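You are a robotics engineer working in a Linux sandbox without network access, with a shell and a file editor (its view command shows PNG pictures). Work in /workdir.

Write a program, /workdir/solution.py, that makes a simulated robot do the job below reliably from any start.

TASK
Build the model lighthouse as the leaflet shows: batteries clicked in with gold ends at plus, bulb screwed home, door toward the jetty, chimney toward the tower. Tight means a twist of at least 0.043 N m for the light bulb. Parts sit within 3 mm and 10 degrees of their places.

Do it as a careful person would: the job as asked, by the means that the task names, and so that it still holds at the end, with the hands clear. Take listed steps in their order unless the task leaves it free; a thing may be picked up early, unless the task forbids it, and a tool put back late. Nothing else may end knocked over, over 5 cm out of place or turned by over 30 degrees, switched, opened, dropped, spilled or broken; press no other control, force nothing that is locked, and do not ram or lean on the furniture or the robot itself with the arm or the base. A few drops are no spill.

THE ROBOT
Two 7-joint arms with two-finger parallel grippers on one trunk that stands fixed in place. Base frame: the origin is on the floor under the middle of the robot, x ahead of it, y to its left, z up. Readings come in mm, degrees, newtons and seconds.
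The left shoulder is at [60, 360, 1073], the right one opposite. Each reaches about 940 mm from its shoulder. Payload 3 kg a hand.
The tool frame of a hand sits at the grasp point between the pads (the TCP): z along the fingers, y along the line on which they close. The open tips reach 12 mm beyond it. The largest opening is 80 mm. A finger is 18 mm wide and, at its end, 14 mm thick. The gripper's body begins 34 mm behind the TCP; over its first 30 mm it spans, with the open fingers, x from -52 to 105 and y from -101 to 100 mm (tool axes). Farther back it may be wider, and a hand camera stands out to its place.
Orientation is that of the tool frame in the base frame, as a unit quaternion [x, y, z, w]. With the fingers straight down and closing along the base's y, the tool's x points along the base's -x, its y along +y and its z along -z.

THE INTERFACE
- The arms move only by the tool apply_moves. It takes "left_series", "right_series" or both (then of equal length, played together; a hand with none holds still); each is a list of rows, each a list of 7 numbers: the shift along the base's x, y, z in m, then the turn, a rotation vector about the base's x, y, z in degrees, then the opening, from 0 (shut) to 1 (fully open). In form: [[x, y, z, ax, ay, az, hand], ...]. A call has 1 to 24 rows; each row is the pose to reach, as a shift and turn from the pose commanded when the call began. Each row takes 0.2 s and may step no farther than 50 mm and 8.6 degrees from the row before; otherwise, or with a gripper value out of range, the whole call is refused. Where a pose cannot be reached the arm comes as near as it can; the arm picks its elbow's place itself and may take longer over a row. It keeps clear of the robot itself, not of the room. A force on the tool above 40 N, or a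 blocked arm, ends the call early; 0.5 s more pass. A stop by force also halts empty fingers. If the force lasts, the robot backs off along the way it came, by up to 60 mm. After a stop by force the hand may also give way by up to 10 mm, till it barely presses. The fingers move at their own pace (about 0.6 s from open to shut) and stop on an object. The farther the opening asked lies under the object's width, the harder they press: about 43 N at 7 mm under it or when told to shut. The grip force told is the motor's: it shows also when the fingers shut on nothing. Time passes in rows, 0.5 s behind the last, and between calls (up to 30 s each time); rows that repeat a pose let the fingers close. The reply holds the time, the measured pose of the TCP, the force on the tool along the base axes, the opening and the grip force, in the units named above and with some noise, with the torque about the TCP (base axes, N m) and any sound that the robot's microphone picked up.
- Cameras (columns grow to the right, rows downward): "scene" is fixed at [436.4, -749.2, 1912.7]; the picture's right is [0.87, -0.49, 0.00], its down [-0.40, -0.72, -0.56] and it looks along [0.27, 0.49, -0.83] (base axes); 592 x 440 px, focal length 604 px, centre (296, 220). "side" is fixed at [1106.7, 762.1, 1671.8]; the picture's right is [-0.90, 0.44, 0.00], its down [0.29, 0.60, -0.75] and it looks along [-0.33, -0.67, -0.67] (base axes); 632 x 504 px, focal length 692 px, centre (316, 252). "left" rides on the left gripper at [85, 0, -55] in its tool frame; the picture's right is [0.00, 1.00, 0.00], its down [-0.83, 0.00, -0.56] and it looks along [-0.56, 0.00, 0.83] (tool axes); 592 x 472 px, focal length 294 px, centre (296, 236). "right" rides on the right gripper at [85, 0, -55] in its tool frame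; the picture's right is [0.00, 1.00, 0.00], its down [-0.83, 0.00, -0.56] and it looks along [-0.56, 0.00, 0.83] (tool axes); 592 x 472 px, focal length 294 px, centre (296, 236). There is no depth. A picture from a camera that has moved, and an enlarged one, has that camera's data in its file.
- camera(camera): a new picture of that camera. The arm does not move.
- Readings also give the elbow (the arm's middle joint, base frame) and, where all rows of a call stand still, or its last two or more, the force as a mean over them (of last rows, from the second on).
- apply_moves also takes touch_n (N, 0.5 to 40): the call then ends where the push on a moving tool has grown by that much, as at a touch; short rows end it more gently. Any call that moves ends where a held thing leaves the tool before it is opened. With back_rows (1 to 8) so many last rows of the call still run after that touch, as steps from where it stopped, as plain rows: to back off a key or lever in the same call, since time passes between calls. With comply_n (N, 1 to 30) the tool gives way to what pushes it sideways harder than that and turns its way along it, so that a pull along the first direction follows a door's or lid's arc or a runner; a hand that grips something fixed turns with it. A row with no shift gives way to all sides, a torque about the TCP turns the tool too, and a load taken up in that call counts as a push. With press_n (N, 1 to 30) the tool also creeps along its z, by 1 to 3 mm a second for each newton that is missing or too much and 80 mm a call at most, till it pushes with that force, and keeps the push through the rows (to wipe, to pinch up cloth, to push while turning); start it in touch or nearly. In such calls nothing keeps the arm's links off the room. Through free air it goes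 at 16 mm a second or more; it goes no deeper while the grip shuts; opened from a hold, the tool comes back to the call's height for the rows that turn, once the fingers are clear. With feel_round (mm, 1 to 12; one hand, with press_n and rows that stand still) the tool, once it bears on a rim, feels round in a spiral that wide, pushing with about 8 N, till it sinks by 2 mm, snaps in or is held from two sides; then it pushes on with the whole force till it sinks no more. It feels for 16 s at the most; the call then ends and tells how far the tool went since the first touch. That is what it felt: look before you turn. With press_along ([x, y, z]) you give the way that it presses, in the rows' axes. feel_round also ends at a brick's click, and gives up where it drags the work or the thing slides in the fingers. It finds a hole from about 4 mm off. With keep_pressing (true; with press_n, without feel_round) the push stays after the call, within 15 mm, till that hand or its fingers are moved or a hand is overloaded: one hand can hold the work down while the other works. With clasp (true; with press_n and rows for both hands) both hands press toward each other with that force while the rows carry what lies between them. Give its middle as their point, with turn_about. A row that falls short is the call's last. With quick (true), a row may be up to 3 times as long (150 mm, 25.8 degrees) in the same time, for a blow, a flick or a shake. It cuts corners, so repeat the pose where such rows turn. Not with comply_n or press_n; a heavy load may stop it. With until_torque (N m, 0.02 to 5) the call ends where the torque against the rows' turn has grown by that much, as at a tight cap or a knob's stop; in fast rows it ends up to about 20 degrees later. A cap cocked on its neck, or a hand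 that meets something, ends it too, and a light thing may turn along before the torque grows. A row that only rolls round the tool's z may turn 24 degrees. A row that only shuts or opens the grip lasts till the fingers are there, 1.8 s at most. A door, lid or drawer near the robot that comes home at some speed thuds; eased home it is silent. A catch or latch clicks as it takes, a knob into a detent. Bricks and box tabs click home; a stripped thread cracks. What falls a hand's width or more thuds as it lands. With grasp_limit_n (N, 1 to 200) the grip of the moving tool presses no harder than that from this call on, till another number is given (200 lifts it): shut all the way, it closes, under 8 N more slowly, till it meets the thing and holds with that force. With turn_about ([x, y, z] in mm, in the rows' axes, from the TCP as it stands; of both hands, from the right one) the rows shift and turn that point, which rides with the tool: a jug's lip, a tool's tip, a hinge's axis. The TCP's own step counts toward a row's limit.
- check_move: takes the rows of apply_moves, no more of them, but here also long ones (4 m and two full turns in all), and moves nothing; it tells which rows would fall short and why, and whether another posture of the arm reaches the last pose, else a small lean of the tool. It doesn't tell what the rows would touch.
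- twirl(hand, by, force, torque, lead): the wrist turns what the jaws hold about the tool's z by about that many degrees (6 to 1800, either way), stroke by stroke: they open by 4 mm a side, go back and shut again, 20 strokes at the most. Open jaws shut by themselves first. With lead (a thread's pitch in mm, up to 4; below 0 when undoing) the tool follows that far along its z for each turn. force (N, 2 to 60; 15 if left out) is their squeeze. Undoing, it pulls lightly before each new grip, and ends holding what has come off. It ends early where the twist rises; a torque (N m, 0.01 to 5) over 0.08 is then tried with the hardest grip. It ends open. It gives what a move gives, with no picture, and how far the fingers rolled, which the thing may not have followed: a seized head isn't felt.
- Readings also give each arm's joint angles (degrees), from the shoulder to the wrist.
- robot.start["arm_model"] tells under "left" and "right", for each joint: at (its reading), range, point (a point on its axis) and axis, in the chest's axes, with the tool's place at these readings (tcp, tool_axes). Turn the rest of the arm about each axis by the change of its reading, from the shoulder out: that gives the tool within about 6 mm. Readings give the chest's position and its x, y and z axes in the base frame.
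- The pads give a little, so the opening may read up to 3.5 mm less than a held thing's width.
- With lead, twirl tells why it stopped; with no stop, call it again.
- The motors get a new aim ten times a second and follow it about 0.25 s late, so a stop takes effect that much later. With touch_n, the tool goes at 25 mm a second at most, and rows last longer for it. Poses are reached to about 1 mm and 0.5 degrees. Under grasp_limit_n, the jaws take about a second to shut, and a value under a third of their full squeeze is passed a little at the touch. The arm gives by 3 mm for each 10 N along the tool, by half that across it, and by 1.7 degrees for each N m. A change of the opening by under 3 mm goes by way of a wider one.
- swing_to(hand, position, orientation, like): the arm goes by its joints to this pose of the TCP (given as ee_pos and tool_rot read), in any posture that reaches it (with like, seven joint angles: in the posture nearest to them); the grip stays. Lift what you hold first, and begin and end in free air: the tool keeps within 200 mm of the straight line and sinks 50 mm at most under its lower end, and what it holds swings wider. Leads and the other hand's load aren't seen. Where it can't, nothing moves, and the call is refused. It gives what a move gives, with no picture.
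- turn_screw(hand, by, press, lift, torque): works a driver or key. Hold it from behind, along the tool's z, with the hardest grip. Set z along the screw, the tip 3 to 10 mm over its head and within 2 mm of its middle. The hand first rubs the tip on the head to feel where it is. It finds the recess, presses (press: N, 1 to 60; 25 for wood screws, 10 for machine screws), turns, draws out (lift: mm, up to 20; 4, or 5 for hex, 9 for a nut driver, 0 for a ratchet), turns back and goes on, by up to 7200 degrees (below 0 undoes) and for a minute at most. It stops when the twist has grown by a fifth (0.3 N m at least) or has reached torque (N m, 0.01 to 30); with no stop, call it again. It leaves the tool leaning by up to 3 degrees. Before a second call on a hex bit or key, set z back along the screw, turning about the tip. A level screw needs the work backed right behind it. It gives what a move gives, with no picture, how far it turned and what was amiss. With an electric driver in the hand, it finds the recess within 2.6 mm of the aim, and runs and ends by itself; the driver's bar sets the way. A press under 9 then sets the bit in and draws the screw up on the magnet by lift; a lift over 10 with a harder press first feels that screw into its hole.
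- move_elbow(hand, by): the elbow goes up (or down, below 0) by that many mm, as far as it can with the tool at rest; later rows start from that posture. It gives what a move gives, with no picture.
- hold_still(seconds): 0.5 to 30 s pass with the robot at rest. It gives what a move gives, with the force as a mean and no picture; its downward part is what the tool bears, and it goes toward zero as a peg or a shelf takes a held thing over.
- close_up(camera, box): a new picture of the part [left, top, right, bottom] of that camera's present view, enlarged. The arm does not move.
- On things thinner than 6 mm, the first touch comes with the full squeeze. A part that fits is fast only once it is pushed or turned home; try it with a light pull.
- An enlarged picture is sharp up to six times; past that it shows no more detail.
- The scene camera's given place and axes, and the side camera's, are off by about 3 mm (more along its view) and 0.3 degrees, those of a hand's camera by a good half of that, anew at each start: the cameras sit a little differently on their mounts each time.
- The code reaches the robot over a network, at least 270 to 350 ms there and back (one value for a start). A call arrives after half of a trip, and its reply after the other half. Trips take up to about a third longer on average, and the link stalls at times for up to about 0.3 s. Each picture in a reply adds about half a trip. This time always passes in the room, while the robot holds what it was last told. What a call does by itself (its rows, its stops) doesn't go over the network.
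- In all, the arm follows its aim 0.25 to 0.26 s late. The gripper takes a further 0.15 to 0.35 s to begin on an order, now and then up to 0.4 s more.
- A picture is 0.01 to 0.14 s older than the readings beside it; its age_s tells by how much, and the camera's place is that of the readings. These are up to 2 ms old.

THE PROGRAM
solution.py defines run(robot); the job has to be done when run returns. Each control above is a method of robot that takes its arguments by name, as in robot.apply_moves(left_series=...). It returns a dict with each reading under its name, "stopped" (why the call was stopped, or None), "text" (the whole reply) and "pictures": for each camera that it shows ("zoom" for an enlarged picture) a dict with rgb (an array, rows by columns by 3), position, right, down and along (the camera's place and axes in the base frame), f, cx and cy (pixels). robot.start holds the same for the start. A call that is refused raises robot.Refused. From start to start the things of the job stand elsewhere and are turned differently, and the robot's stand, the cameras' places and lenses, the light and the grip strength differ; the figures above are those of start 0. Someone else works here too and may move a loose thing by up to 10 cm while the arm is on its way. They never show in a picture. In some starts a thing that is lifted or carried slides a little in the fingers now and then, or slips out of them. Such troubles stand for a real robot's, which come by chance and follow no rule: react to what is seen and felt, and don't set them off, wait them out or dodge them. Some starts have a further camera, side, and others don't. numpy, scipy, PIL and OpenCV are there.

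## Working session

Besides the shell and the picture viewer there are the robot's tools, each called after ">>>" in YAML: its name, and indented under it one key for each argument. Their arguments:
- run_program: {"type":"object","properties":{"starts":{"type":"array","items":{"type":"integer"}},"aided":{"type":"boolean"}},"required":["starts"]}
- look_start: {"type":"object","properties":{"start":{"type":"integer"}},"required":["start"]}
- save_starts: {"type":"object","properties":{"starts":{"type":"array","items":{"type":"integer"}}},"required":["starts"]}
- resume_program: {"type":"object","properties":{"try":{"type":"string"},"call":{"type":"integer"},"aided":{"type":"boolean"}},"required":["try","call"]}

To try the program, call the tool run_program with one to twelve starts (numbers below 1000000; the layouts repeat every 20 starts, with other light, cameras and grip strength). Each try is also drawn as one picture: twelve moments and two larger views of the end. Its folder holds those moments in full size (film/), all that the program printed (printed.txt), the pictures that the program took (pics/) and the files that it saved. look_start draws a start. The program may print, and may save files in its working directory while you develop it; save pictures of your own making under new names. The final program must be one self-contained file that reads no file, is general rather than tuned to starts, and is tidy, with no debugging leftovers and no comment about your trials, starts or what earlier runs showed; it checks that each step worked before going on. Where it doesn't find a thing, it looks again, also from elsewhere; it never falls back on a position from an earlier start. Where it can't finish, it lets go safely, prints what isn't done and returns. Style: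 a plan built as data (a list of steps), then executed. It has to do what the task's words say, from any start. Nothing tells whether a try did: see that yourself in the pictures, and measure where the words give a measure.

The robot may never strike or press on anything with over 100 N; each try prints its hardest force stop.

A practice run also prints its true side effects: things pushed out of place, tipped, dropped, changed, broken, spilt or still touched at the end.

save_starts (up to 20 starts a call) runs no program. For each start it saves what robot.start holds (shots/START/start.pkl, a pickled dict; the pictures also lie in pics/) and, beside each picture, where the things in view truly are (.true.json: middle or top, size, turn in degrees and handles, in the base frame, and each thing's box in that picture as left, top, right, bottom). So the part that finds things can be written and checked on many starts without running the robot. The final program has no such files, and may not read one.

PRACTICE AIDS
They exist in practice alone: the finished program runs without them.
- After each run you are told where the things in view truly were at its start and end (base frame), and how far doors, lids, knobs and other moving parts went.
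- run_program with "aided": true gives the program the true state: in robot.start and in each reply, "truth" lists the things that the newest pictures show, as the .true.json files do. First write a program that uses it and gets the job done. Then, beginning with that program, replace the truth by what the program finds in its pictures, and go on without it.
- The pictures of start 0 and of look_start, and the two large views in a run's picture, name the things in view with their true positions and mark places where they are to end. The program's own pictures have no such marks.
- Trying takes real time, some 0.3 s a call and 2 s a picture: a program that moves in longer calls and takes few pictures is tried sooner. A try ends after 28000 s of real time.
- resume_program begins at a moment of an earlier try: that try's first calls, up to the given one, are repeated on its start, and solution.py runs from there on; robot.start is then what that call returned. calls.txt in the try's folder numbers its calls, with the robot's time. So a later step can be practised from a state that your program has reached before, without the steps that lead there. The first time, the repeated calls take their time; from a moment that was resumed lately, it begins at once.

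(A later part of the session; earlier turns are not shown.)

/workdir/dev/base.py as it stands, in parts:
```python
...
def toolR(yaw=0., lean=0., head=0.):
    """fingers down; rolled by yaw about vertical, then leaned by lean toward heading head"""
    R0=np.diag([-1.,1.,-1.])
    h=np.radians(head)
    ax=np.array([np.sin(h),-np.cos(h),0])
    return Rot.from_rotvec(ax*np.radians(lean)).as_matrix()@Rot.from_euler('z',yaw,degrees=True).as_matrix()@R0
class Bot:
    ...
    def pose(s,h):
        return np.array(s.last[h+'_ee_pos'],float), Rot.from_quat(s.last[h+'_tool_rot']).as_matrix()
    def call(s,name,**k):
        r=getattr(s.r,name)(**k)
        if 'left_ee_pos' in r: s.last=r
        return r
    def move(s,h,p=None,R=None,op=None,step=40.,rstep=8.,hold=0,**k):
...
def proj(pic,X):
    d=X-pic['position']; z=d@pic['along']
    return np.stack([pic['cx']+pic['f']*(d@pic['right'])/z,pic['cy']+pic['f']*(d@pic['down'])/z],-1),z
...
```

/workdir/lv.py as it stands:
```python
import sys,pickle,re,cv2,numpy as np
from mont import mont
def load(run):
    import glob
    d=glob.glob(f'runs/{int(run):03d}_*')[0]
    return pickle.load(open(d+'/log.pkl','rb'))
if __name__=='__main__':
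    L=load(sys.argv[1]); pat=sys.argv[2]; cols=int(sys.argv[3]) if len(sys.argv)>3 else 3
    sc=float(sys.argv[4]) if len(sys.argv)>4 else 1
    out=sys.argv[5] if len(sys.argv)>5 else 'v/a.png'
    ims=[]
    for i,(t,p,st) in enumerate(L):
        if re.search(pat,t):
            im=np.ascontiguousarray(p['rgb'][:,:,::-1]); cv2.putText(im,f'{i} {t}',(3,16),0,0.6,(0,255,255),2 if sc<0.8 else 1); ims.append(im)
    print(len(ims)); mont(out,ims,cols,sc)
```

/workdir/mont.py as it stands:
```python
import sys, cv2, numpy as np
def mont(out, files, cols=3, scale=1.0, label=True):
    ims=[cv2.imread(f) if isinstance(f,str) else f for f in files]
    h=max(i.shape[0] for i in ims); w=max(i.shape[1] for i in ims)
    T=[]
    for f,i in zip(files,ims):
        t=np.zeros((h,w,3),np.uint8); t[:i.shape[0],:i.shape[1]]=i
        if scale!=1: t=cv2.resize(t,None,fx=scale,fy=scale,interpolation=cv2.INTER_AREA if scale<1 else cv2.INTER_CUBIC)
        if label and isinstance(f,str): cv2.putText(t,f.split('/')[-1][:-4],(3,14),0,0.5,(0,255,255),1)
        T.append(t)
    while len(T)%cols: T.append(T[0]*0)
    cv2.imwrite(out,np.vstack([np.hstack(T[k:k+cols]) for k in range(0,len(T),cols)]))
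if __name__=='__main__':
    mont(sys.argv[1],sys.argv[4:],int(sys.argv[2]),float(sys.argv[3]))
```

View /workdir/v/a.png

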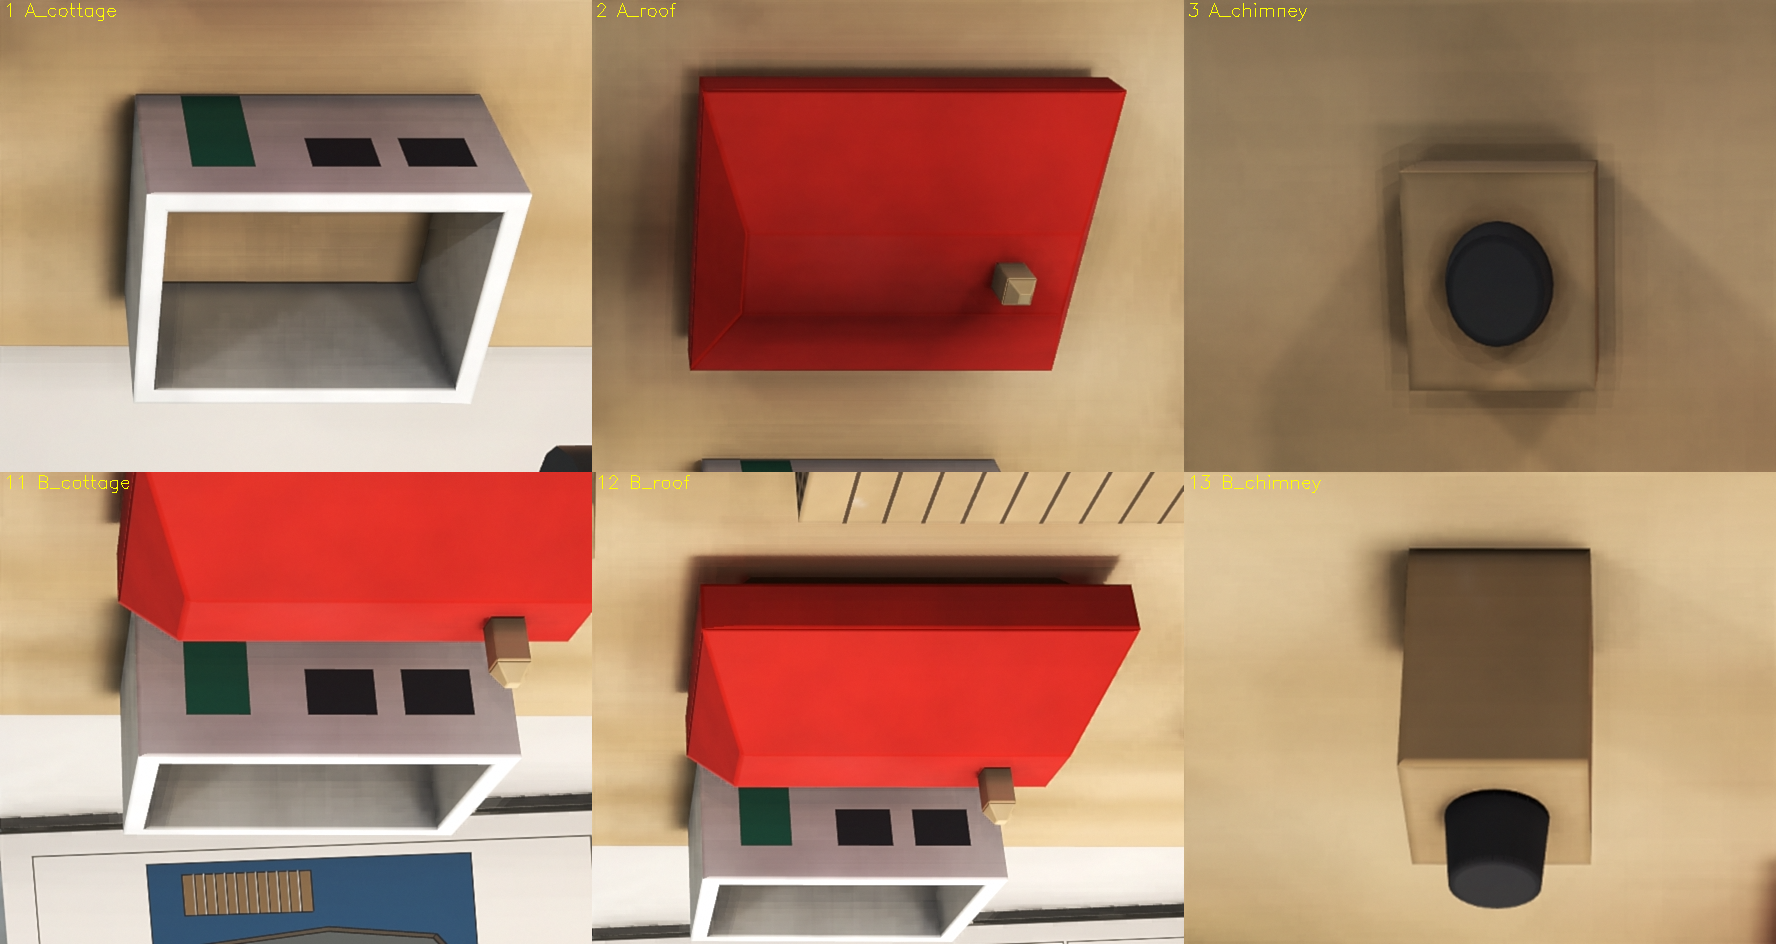

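View /workdir/v/b.png

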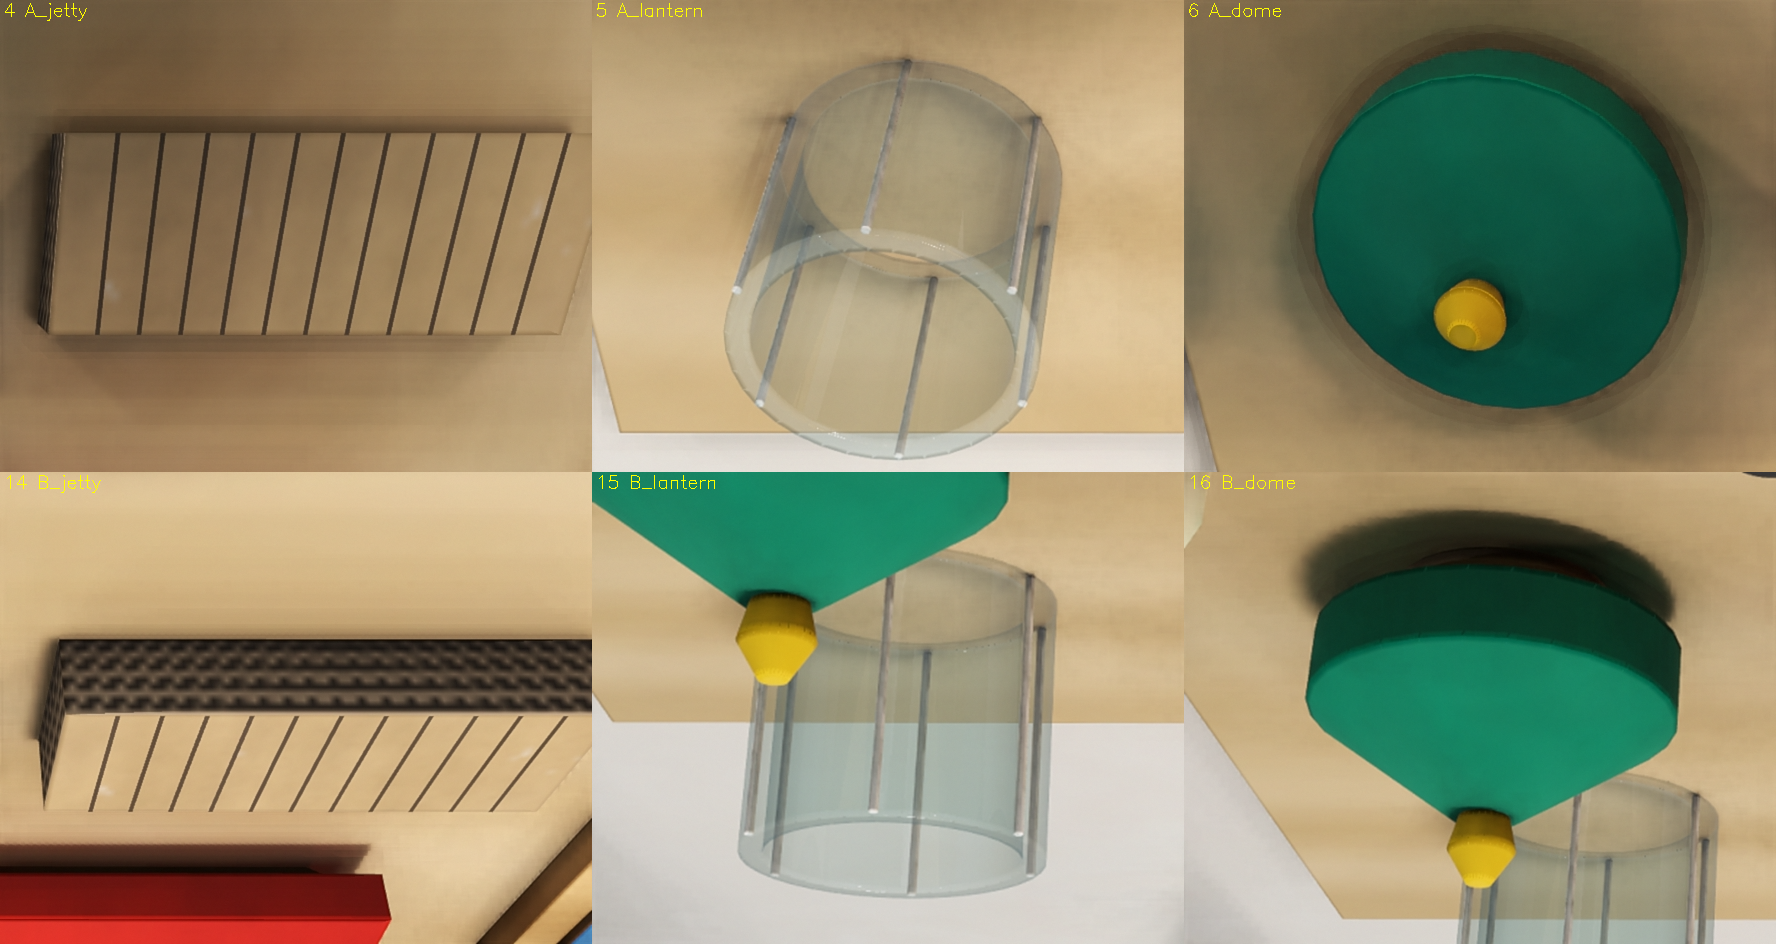

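View /workdir/v/c.png

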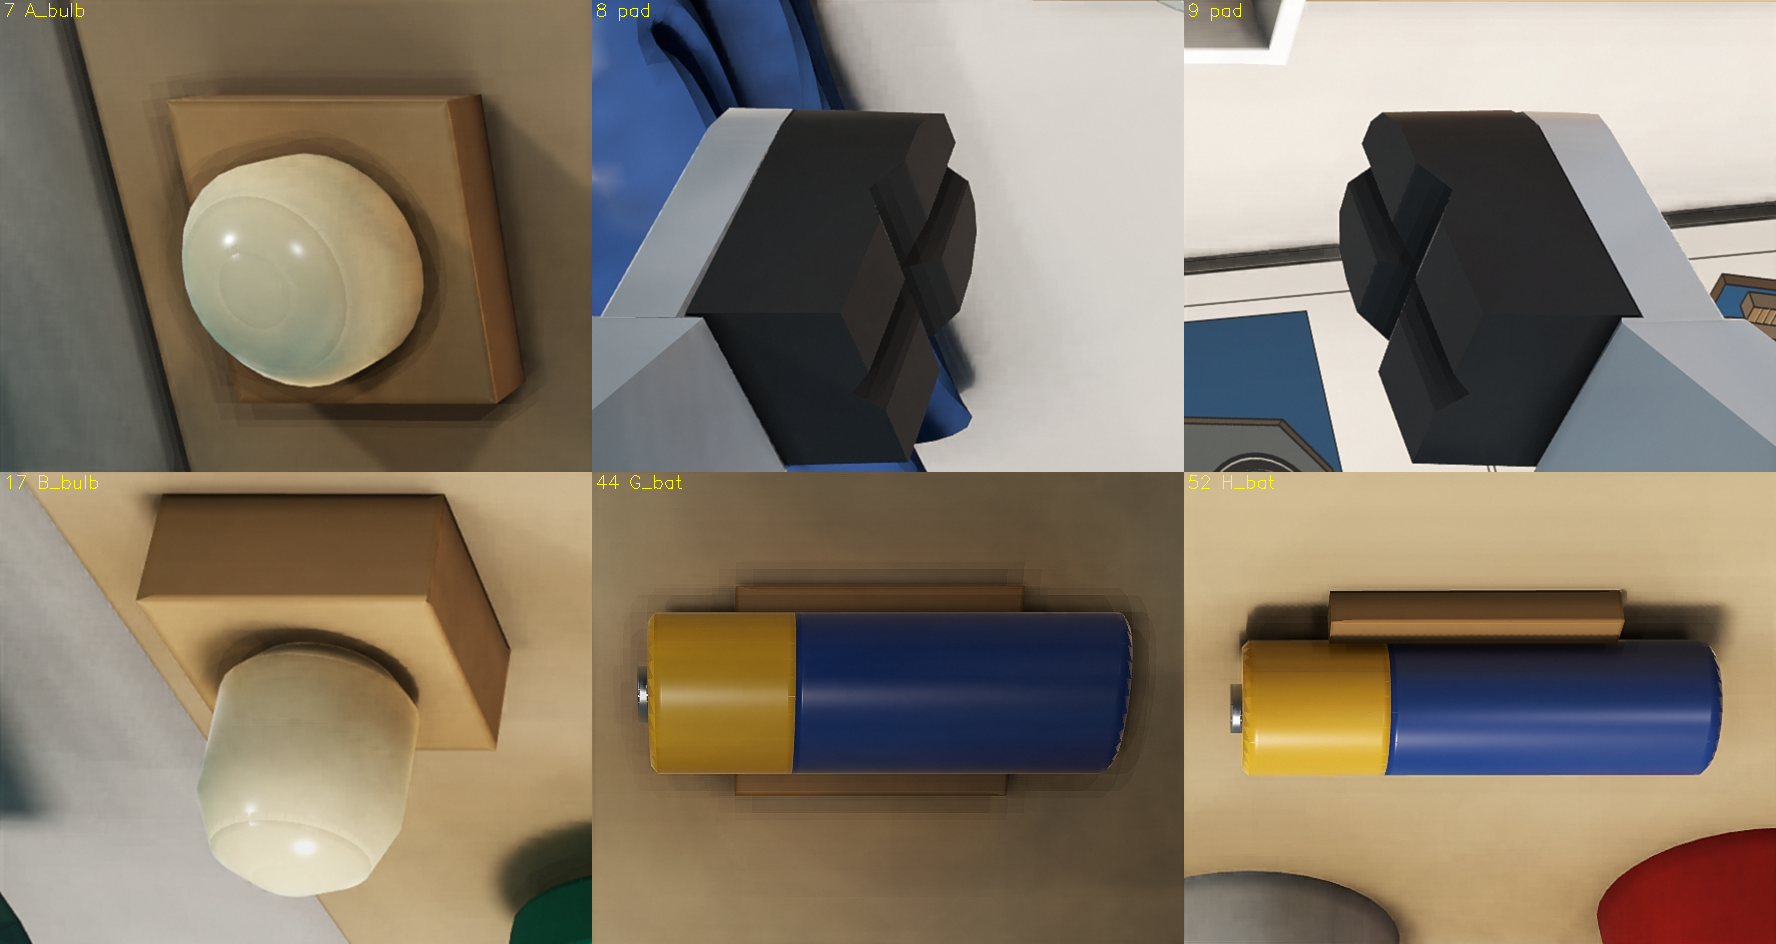

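```bash
cd /workdir; python3 lv.py 4 '^([CE]_(hol|peg|top)|D_top)' 3 1 v/a.png; python3 lv.py 4 '^[GH]_(d1|d5|gal)' 3 1 v/b.png
```

```text
6
6
```

View /workdir/v/a.png

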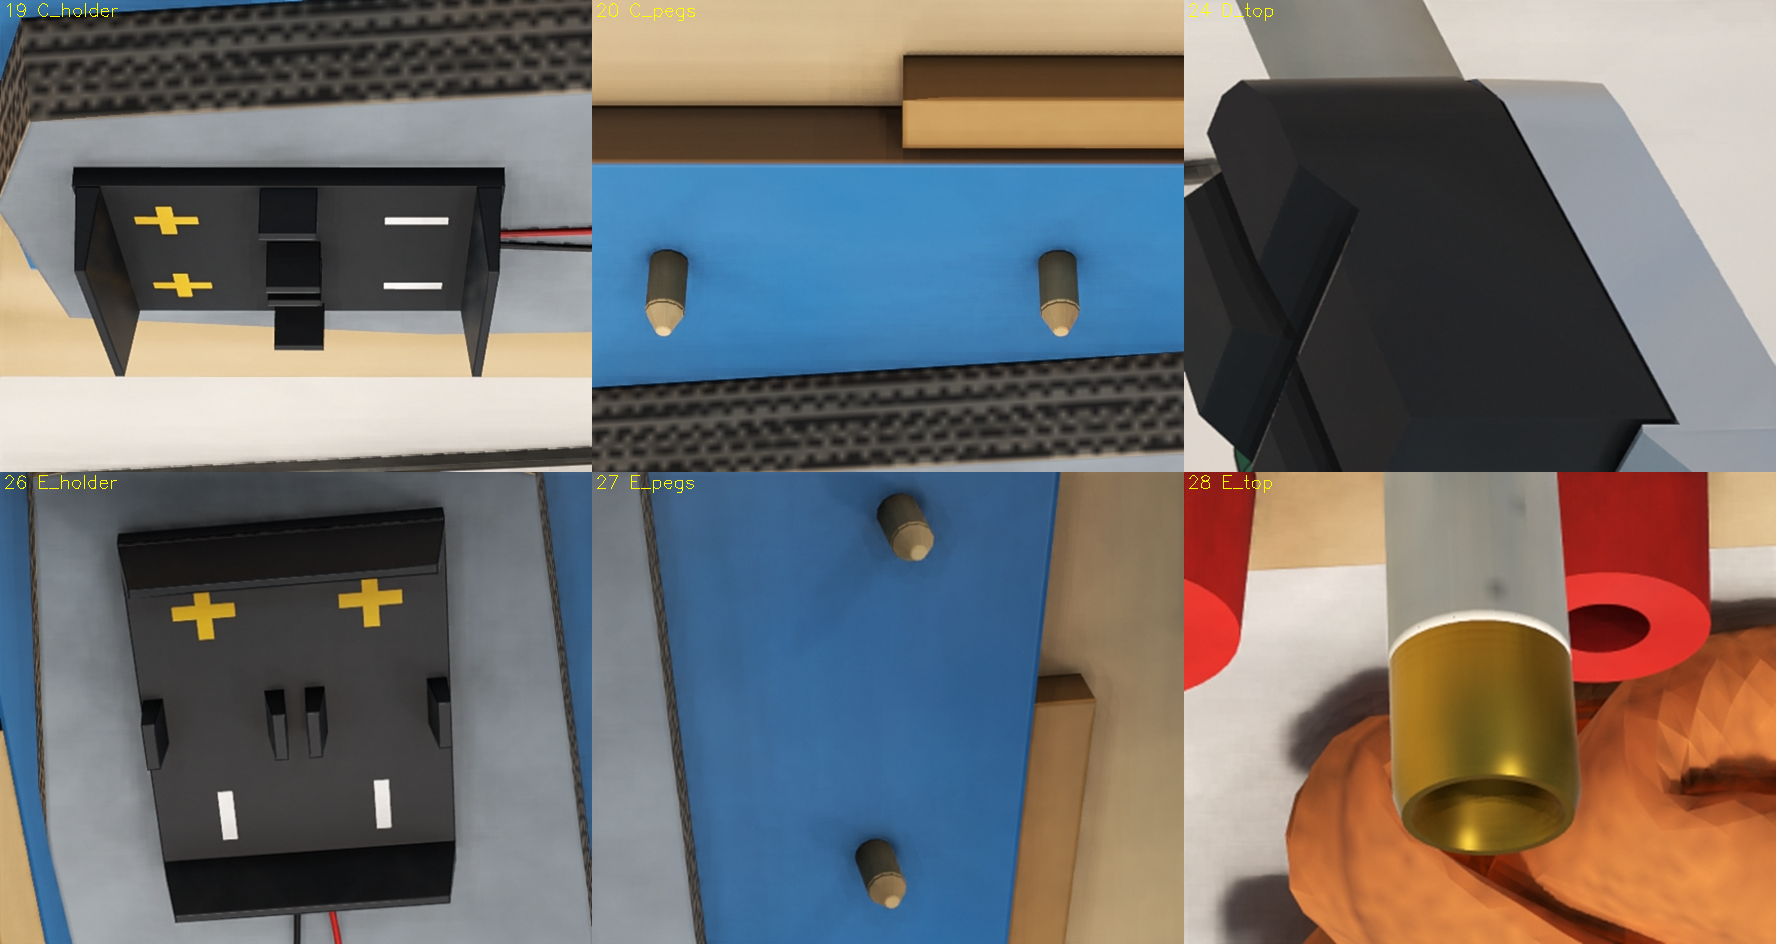

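View /workdir/v/b.png

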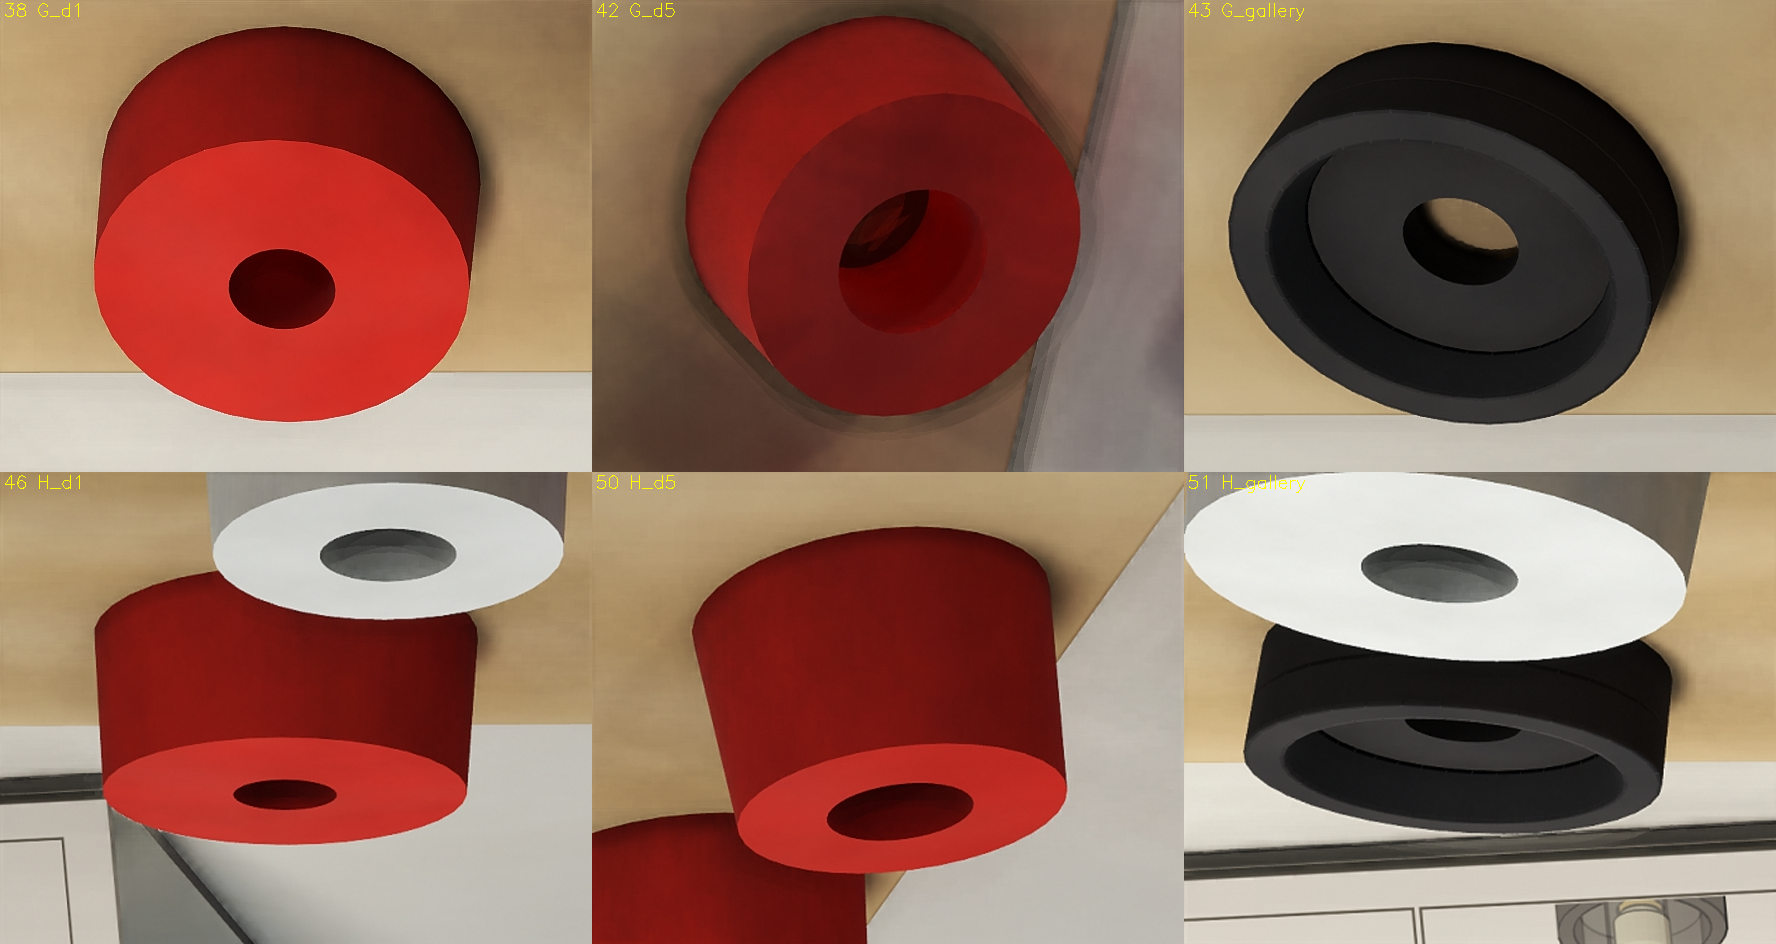

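```bash
cd /workdir; cat > dev/vis0.py <<'EOF'
import numpy as np, cv2
from scipy.spatial import ConvexHull
from scipy.spatial.transform import Rotation as Rot
UP = np.array([0., 0., 1.])
def frame(at=(0,0,0), turn=(0,0,0)):
    T=np.eye(4); T[:3,:3]=Rot.from_rotvec(turn,degrees=True).as_matrix(); T[:3,3]=at; return T
def apply(T,p): return np.asarray(p)@T[:3,:3].T+T[:3,3]
inv=np.linalg.inv
def rect(a,b,z,x=0,y=0): return [(x+i*a/2,y+j*b/2,z) for i,j in((-1,-1),(1,-1),(1,1),(-1,1))]
def ring(d,z,x=0,y=0,n=32):
    t=np.arange(n)*2*np.pi/n
    return [(x+d/2*c,y+d/2*s,z) for c,s in zip(np.cos(t),np.sin(t))]
def block(a,b,z0,z1,x=0,y=0): return rect(a,b,z0,x,y)+rect(a,b,z1,x,y)
def lathe(*prof,x=0,y=0,n=32): return [p for d,z in prof for p in ring(d,z,x,y,n)]
class Shape:
    def __init__(self,solids,marks=(),clear=False,step=1.5):
        self.solids=[np.array(s,float) for s in solids]
        self.planes=[]; edges=[]
        for pts in self.solids:
            hull=ConvexHull(pts)
            if not clear: self.planes.append(np.unique(hull.equations.round(5),axis=0))
            for i,(tri,nb) in enumerate(zip(hull.simplices,hull.neighbors)):
                for k,j in enumerate(nb):
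                    n,m=hull.equations[[i,j],:3]
                    if i<j and n@m<0.9999: edges.append((*pts[np.delete(tri,k)],n,m,n@m<0.85))
        for loop,n in marks:
            loop=np.array(loop,float)
            edges+=[(a,b,n,n,True) for a,b in zip(loop,np.roll(loop,-1,0)[:len(loop)-(len(loop)==2)])]
        rows=[]
        for a,b,n,m,sharp in edges:
            length=np.linalg.norm(b-a); k=max(1,round(length/step))
            rows+=[np.r_[a+(b-a)*(i+.5)/k,(b-a)/length,n,m,sharp] for i in range(k)]
        self.rows=np.array(rows)
    def hides(self,eye,pts,margin=0.05):
        hid=np.zeros(len(pts),bool)
        for pl in self.planes:
            a=pts@pl[:,:3].T+pl[:,3]+margin; b=eye@pl[:,:3].T+pl[:,3]+margin
            with np.errstate(divide='ignore',invalid='ignore'):
                t=a/(a-b)
            lo=np.where(a>0,np.where(b>0,2,t),0).max(1); hi=np.where((b>0)&(a<=0),t,1).min(1)
            hid|=lo<hi
        return hid
    def edges(self,eye):
        r=self.rows; to=eye-r[:,:3]
        f,g=(to*r[:,6:9]).sum(1)>0,(to*r[:,9:12]).sum(1)>0
        r=r[(f!=g)|(f&g&(r[:,12]>0))]
        r=r[~self.hides(eye,r[:,:3])]
        return r[:,:3],r[:,3:6]
class View:
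    def __init__(self,pic,fix=np.eye(4)):
        T=np.eye(4); T[:3,:3]=Rot.from_matrix(np.array([pic['right'],pic['down'],pic['along']]).T).as_matrix(); T[:3,3]=pic['position']
        self.given=T; self.pose=T@fix; self.f=pic['f']; self.c=np.array([pic['cx'],pic['cy']])-0.5
        self.rgb=pic['rgb']; self.im=cv2.GaussianBlur(pic['rgb'].astype(np.float32),(0,0),0.8)
    def pix(self,q): return self.c+self.f*q[...,:2]/q[...,2:]
    def project(self,p): return self.pix(apply(inv(self.pose),p))
    def ray(self,u): return self.pose[:3,:3]@np.r_[(np.array(u)-self.c)/self.f,1]
    def on(self,u,val,axis=2):
        d=self.ray(u); e=self.pose[:3,3]; return e+d*(val-e[axis])/d[axis]
    def match(self,shape,T,reach):
        """T part->camera"""
        p,t=shape.edges(inv(T)[:3,3]); q=apply(T,p); u=self.pix(q)
        d=self.pix(apply(T,p+0.01*t))-u; d/=np.linalg.norm(d,axis=1,keepdims=True)+1e-9
        n=np.c_[-d[:,1],d[:,0]]; h,w=self.im.shape[:2]
        ok=(u>3).all(1)&(u<[w-4,h-4]).all(1)&(q[:,2]>10)
        p,u,n,d,q=p[ok],u[ok],n[ok],d[ok],q[ok]
        if len(p)<3: return None
        mm=np.median(q[:,2])/self.f; R=int(max(3,reach/mm))+1
        s=np.arange(-R,R+1)
        prof=0
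        for k in(-1.5,0,1.5):
            xy=(u+k*d)[:,None]+s[:,None]*n[:,None]
            prof=prof+cv2.remap(self.im,xy.astype(np.float32),None,cv2.INTER_LINEAR,borderMode=cv2.BORDER_REPLICATE)/3
        g=np.linalg.norm(prof[:,2:]-prof[:,:-2],axis=2); lum=prof[:,1:-1].mean(2)+40
        peak=(g[:,1:-1]>=g[:,2:])&(g[:,1:-1]>g[:,:-2])
        sc=np.sqrt(g/lum)[:,1:-1]*peak*np.exp(-(s[2:-2]/R)**2)
        j=sc.argmax(1)+1; i=np.arange(len(j)); a,b,c=g[i,j-1],g[i,j],g[i,j+1]
        off=s[j+1]+np.clip(0.5*(a-c)/np.minimum(a-2*b+c,-1e-6),-.5,.5)
        wt=np.clip(b/lum[i,j]/0.2,0,1)*(sc.max(1)>0)
        return p,u+off[:,None]*n,n,wt,q[:,2]/self.f
def fit(items,x,prior,reaches=(3,2,1,.6,.4)):
    """items: (view, shape, fn(x)->part->camera)"""
    x=np.array(x,float); x0=x.copy(); prior=np.array(prior,float)
    for reach in reaches:
        M=[(v,fn,m) for v,s,fn in items if (m:=v.match(s,fn(x),reach))]
        res=lambda x:np.concatenate([((v.pix(apply(fn(x),p))-u)*n).sum(1)*mm for v,fn,(p,u,n,w,mm) in M])
        W=np.concatenate([m[3] for _,_,m in M]); r=res(x)
        J=np.array([(res(x+0.01*e)-r)/0.01 for e in np.eye(len(x))]).T; dx=0*x
        for c in (1,.6,.4,.3,.3):
            w=W/(1+((r+J@dx)/(c*reach))**2)**2
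            dx=-np.linalg.solve(J.T@(J*w[:,None])+np.diag(1/prior**2),J.T@(w*r)+(x-x0)/prior**2)
        x+=dx; r=r+J@dx
    return x,np.mean(W*(abs(r)<0.3))
def overlay(v,shape,T,im=None):
    im=np.ascontiguousarray(v.rgb[:,:,::-1]) if im is None else im
    C=inv(v.pose)@T; p,_=shape.edges(inv(C)[:3,3])
    for u in v.pix(apply(C,p)): cv2.circle(im,tuple(np.round(u*16).astype(int).tolist()),14,(255,0,255),-1,cv2.LINE_AA,4)
    return im
EOF
cat > dev/m1.py <<'EOF'
import sys; sys.path[:0]=['/workdir','/workdir/dev']
from vis0 import *; from lv import load; from mont import mont
np.set_printoptions(precision=2,suppress=True,linewidth=150)
L=load(4); V={t:View(p) for t,p,s in L}
at=lambda x,y:frame((x,y,748),(0,0,-90))
S={'cottage':(Shape([block(70,56,0,32)]),at(845,-290)),'jetty':(Shape([block(74,24,0,13)]),at(683,-280)),'chimney':(Shape([block(14,14,0,20)]),at(687,-355))}
for i,(x,y) in enumerate([(850,95),(760,30),(825,170),(760,108),(747,175)]):
    S[f'd{i+1}']=(Shape([lathe((58-4.8*i,0),(53.2-4.8*i,24))],[(ring(15.2,24),UP)]),at(x,y))
S['gallery']=(Shape([lathe((54,0),(54,15))]),at(850,8))
FIX={}
for h,tags in(('right','ABF'),('left','GH')):
    items=[(v,S[t[2:]][0],(lambda x,v=v,T=S[t[2:]][1]:inv(v.given@frame(x[:3],x[3:]))@T)) for t,v in V.items() if t[0] in tags and t[2:] in S]
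    x,q=fit(items,np.zeros(6),[3]*3+[.3]*3,(4,3,2,1,.6,.4,.4)); print(h,x,q); FIX[h]=frame(x[:3],x[3:])
V={t:View(p,FIX['left' if t[0] in 'GH' else 'right']) for t,p,s in L}
def tri(*obs):
    A=0;b=0
    for t,u in obs:
        d=V[t].ray(u); d/=np.linalg.norm(d); P=np.eye(3)-np.outer(d,d); A=A+P; b=b+P@V[t].pose[:3,3]
    return np.linalg.solve(A,b)
if __name__=='__main__':
    mont('v/a.png',[overlay(V[t],*S[t[2:]]) for t in('A_cottage','B_jetty','B_chimney','G_d1','H_d5','G_gallery')],3)
    loc=lambda T,p:apply(inv(T),p)
    T=at(845,-290)
    print('cottage inner',[loc(T,V['A_cottage'].on(u,780)) for u in((168,212),(503,213),(456,388),(154,388))])
    print('door',[loc(T,V['A_cottage'].on(u,817,0)) for u in((181,96),(255,166),(305,138),(381,166),(398,138),(477,166))])
    T=at(755,-292)
    A=lambda x,y:('A_roof',(x-592,y)); B=lambda x,y:('B_roof',(x-592,y-472))
    for a,b in(((700,77),(701,585)),((1108,77),(1131,585)),((1126,91),(1140,629)),((703,91),(702,629)),((748,235),(740,756)),((742,313),(737,786)),((1019,293),(1001,823)),((1035,279),(1015,803)),((1006,278),(984,803)),((1024,263),(1010,768))):
        print('roof',loc(T,tri(A(*a),B(*b))))
    T=at(740,-120)
    C=lambda x,y:('C_holder',(x,y)); E=lambda x,y:('E_holder',(x,y-472))
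    for n,a,b in(('plus1',(166,220),(370,602)),('plus2',(182,285),(203,616)),('min1',(416,221),(382,803)),('min2',(412,286),(227,815)),('wall',(75,269),(437,565)),('wall',(117,376),(127,591)),('wall-',(500,271),(450,903)),('wall-',(480,376),(176,921)),('clip',(275,350),(143,716)),('clip',(324,350),(148,769)),('clip',(259,234),(447,693)),('clip',(317,234),(451,746))):
        print(n,loc(T,tri(C(*a),E(*b))))
    for a,b in(((663,331),(918,552)),((1060,331),(892,901))):
        print('peg',loc(T,tri(('C_pegs',(a[0]-592,a[1])),('E_pegs',(b[0]-592,b[1]-472)))))
    print('post',loc(T,V['E_top'].on((1490-1184,815-472),902)))
EOF
python3 dev/m1.py
```

```text
right [-2.18 -2.22 -0.39  0.05  0.29 -0.21] 0.5141495
left [ 1.22  1.95  2.    0.45  0.02 -0.01] 0.790885
cottage inner [array([ 29.98, -23.34,  32.  ]), array([-31.82, -23.31,  32.  ]), array([-32.4 ,  23.81,  32.  ]), array([29.76, 23.99, 32.  ])]
door [array([ 24.9 , -28.  ,   1.54]), array([ 13.28, -28.  ,  24.21]), array([  2.32, -28.  ,  15.48]), array([-10.37, -28.  ,  24.1 ]), array([-15.69, -28.  ,  15.39]), array([-28.43, -28.  ,  24.02])]
roof [ 37.41 -28.67   6.38]
roof [-38.59 -29.     6.25]
roof [-38.54 -28.89  14.95]
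roof [ 37.46 -28.56  15.11]
roof [29.51 -7.49 30.21]
roof [29.05  8.14 30.04]
roof [-17.75  -1.37  40.57]
roof [-20.95  -2.43  37.19]
roof [-15.44  -2.68  37.36]
roof [-21.13  -2.35  30.31]
plus1 [59.51  8.7  26.94]
plus2 [59.38 32.78 27.  ]
min1 [23.7   8.59 26.8 ]
min2 [23.55 32.66 26.85]
wall [70.51 -0.16 38.38]
wall [70.18 41.89 38.61]
wall- [12.62 -0.6  38.58]
wall- [12.64 41.4  38.54]
clip [45.91 42.95 33.28]
clip [37.53 43.08 33.58]
clip [46.1  -1.27 33.11]
clip [37.73 -1.73 33.57]
peg [ 60.07 -48.37  19.59]
peg [  9.99 -48.76  19.64]
post [-52.04  20.07 154.  ]
```

View /workdir/v/a.png

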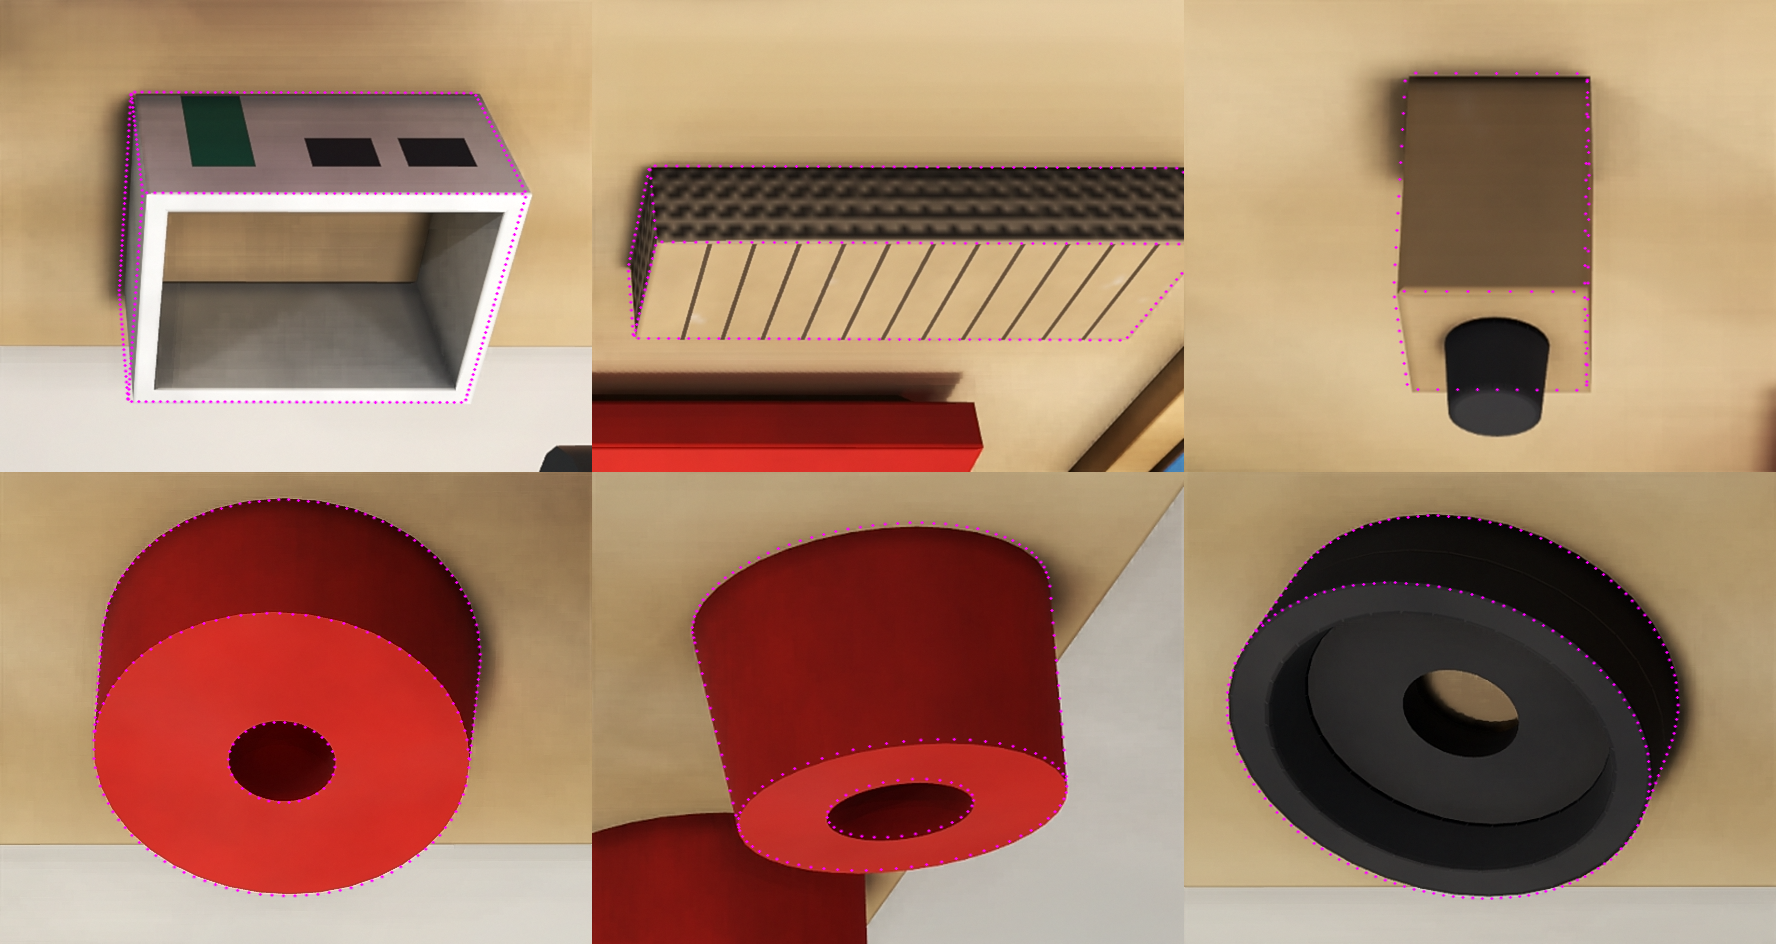

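```bash
cd /workdir; cat > dev/m2.py <<'EOF'
from m1 import *
for t,p,s in L:
    if t.endswith('full'):
        h='left' if t[0] in 'GH' else 'right'
        Tt=np.eye(4); Tt[:3,:3]=Rot.from_quat(s[h+'_tool_rot']).as_matrix(); Tt[:3,3]=s[h+'_ee_pos']
        M=inv(Tt)@V[t].given
        z=[V[u].given for u in V if u[0]==t[0]]
        print(t,M[:3,3],Rot.from_matrix(M[:3,:3]).as_rotvec(degrees=True),'drift',np.array([a[:3,3]-z[0][:3,3] for a in z]).round(1).tolist())
# per picture shift of each known part
for t,v in V.items():
    if t[2:] in S:
        s,T=S[t[2:]]
        x,q=fit([(v,s,lambda x:inv(v.pose)@frame((x[0],x[1],x[2]))@T)],[0,0,0],[5,5,5]); 
        y,q2=fit([(v,s,lambda x:inv(v.pose)@frame((x[0],x[1],0))@T)],[0,0],[5,5]); 
        print(t,x,round(q,2),y,round(q2,2))
EOF
cd dev; python3 -c "
import os; os.chdir('/workdir'); import sys; sys.path.insert(0,'dev'); exec(open('dev/m2.py').read())"
```

```text
right [-2.18 -2.22 -0.39  0.05  0.29 -0.21] 0.5141495
left [ 1.22  1.95  2.    0.45  0.02 -0.01] 0.790885
A_full [ 84.    0.5 -55. ] [-26.88 -26.86  87.08] drift [[0.0, 0.0, 0.0], [0.0, 0.1, 0.0], [0.0, 0.0, 0.0], [0.0, 0.0, 0.0], [0.0, 0.0, 0.0], [0.0, 0.0, 0.0], [0.0, 0.0, 0.0], [0.0, 0.0, 0.0]]
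B_full [ 84.04   0.24 -54.91] [-26.82 -26.83  87.07] drift [[0.0, 0.0, 0.0], [0.0, 0.1, 0.0], [0.0, 0.1, 0.0], [0.0, 0.1, 0.0], [0.0, 0.1, 0.0], [0.0, 0.1, 0.0], [0.0, 0.1, 0.0], [0.0, 0.1, 0.0]]
C_full [ 84.05   0.55 -54.46] [-26.85 -26.83  87.08] drift [[0.0, 0.0, 0.0], [0.0, -0.1, 0.0], [0.0, 0.0, 0.1]]
D_full [ 84.29   0.4  -54.97] [-26.86 -26.86  86.99] drift [[0.0, 0.0, 0.0], [0.0, 0.0, 0.1], [0.0, 0.0, 0.0], [0.0, 0.0, 0.0]]
E_full [ 84.54  -0.98 -55.08] [-26.78 -26.84  86.96] drift [[0.0, 0.0, 0.0], [0.0, 0.0, 0.0], [0.0, -0.1, 0.0], [0.0, 0.0, 0.0]]
F_full [ 84.55  -0.88 -55.18] [-26.79 -26.82  86.96] drift [[0.0, 0.0, 0.0], [0.0, 0.0, 0.0], [0.0, 0.0, 0.0], [0.0, 0.0, 0.0], [0.0, 0.0, 0.0], [0.0, 0.0, 0.0], [0.0, 0.0, 0.0], [0.0, 0.0, 0.0]]
G_full [ 85.5   0.6 -55.2] [-26.89 -26.85  87.08] drift [[0.0, 0.0, 0.0], [0.0, 0.0, 0.1], [0.0, 0.0, 0.0], [0.0, 0.1, 0.0], [0.0, 0.1, 0.0], [0.0, 0.0, 0.0], [0.0, 0.0, 0.0], [0.0, 0.0, 0.0]]
H_full [ 85.23   0.67 -55.39] [-26.97 -26.9   87.04] drift [[0.0, 0.0, 0.0], [0.0, 0.0, 0.0], [0.0, 0.0, 0.0], [0.0, 0.0, 0.0], [0.0, 0.0, 0.0], [0.0, 0.0, 0.0], [0.0, 0.0, 0.0], [0.0, 0.0, 0.0]]
A_cottage [ 0.2   1.12 -0.14] 0.83 [0.07 1.08] 0.84
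A_chimney [0.33 0.12 0.24] 0.8 [0.34 0.11] 0.8
A_jetty [-0.08 -0.02  0.65] 0.79 [-0.04  0.04] 0.74
B_cottage [3.19 1.   0.49] 0.53 [4.6  1.25] 0.53
B_chimney [-0.22  0.33  0.45] 0.89 [0.38 0.29] 0.89
B_jetty [ 1.07  0.45 -0.88] 0.6 [0.1  0.25] 0.69
F_cottage [ 0.11 -0.32 -0.14] 0.62 [ 0.04 -0.45] 0.67
F_chimney [ 0.29 -0.68 -0.02] 0.88 [ 0.3  -0.69] 0.88
F_jetty [ 0.04 -0.75  0.11] 0.75 [ 0.02 -0.66] 0.76
G_d1 [ 0.07  0.01 -0.4 ] 1.0 [-0.22  0.05] 1.0
G_d2 [-0.02  0.02  0.16] 0.96 [ 0.04 -0.05] 0.96
G_d3 [-0.    0.08 -0.32] 0.91 [-0.23 -0.01] 0.91
G_d4 [-0.04  0.05  0.14] 0.97 [0.01 0.04] 0.97
G_d5 [-0.03 -0.04  0.03] 0.95 [-0.02 -0.03] 0.95
G_gallery [ 0.11 -0.03 -0.48] 1.0 [-0.22  0.2 ] 1.0
H_d1 [ 0.46 -0.01 -0.08] 0.88 [ 0.27 -0.01] 0.88
H_d2 [ 0.28 -0.11  0.38] 0.99 [ 1.07 -0.33] 0.99
H_d3 [ 0.51  0.08 -0.05] 0.91 [0.38 0.05] 0.91
H_d4 [ 0.13 -0.01  0.37] 0.96 [0.92 0.04] 0.96
H_d5 [ 0.15 -0.03  0.37] 1.0 [0.87 0.22] 1.0
H_gallery [ 0.26 -0.04  0.02] 0.82 [ 0.31 -0.06] 0.82
```

```bash
cd /workdir; cat > dev/m2.py <<'EOF'
import sys; sys.path[:0]=['/workdir','/workdir/dev']
from m1 import *
ST={t:s for t,p,s in L}
S['roof']=(Shape([block(76,58,6,15)+rect(59,16,30)]),at(755,-292))
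for h,tags in(('right','ABF'),('left','GH')):
  for mode in('cam','cam+base','tool','tool+base'):
    def G(t):
        g=V[t].given.copy()
        if 'tool' in mode:
            s=ST[t[0]+'_full']; g[:3,3]=np.array(s[h+'_ee_pos'])+Rot.from_quat(s[h+'_tool_rot']).apply([85,0,-55])
        return g
    items=[(v,S[t[2:]][0],(lambda x,g=G(t),T=S[t[2:]][1]:inv(frame(x[6:9])@g@frame(x[:3],x[3:6]))@T)) for t,v in V.items() if t[0] in tags and t[2:] in S and t!='B_cottage']
    x,q=fit(items,np.zeros(9),[3]*3+[.3]*3+[2 if 'base' in mode else .001]*3,(4,3,2,1,.6,.4,.4)); print(h,mode,x,q)
  for tag in tags:
    items=[(v,S[t[2:]][0],(lambda x,g=v.given,T=S[t[2:]][1]:inv(g@frame(x[:3],x[3:6]))@T)) for t,v in V.items() if t[0] in tag and t[2:] in S and t!='B_cottage']
    x,q=fit(items,np.zeros(6),[3]*3+[.3]*3,(4,3,2,1,.6,.4,.4)); print(h,tag,x,q)
EOF
python3 dev/m2.py
```

```text
right [-2.18 -2.22 -0.39  0.05  0.29 -0.21] 0.5141495
left [ 1.22  1.95  2.    0.45  0.02 -0.01] 0.790885
right cam [-2.03 -2.48 -0.25  0.    0.25 -0.27 -0.   -0.   -0.  ] 0.55185
right cam+base [-1.54 -1.03 -0.46  0.07 -0.   -0.04 -1.15 -0.16 -0.96] 0.6757291
right tool [-0.92 -1.89  0.06  0.01 -0.08 -0.08  0.    0.   -0.  ] 0.6867104
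right tool+base [-1.44 -1.49  0.02  0.04 -0.01 -0.06 -0.16  0.26 -0.27] 0.688755
right A [-1.47 -2.37 -0.44  0.1  -0.08 -0.06] 0.6536406
right B [-1.45 -2.38 -0.45  0.09 -0.03 -0.07] 0.7008738
right F [-0.65 -1.81  0.15  0.06  0.05 -0.03] 0.6827596
left cam [ 1.22  1.95  2.    0.45  0.02 -0.01  0.    0.   -0.  ] 0.7908827
left cam+base [ 0.76  0.23  0.73  0.21  0.05  0.02  1.36  0.34 -0.4 ] 0.9456084
left tool [ 1.81  1.14  1.52  0.31  0.04 -0.01  0.    0.   -0.  ] 0.9383775
left tool+base [ 1.19 -0.01  0.86  0.21  0.06  0.02  0.96  0.53  0.11] 0.94455856
left G [1.14 0.96 1.85 0.16 0.04 0.02] 0.96405953
left H [1.28 0.5  2.16 0.2  0.02 0.02] 0.92744035
```

```bash
cd /workdir; cat > dev/e3.py <<'EOF'
def run(robot):
    b=Bot(robot); h='right'
    r=robot.camera(camera=h); print(list(r)); print(r['text'])
    r=robot.close_up(camera=h,box=[100,100,200,180]); print(list(r)); print(r['text'])
    def rep(tag):
        a=b.pose(h)[0]
        b.call('hold_still',seconds=0.5); c=b.pose(h)[0]
        b.call('hold_still',seconds=2); d,R=b.pose(h)
        p=robot.camera(camera=h)['pictures'][h]
        Rc=np.array([p['right'],p['down'],p['along']]).T
        print('   ',tag,'end',a-b.cmd[h][0],'+.5',c-b.cmd[h][0],'+2.5',d-b.cmd[h][0],'cam-base off',p['position']-d-R@[85,0,-55])
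    b.move(h,[700,-300,950],toolR(0)); rep('a')
    for d in ([1,0,0],[1,0,0],[-1,0,0],[-.5,0,0],[0,.5,0],[0,.5,0],[0,-1,0],[0,0,-1],[0,0,0],[0,0,-50],[0,0,50],[50,0,0],[-50,0,0]):
        b.move(h,b.cmd[h][0]+d); rep(d)
    for p,R in(([700,-300,950],toolR(90)),([700,-300,950],toolR(180)),([800,-100,950],toolR(180,25,20)),([550,-400,900],toolR(90))):
        b.move(h,p,R); rep('b')
EOF
cat dev/base.py dev/e3.py > solution.py
```

```text
(no output)
```

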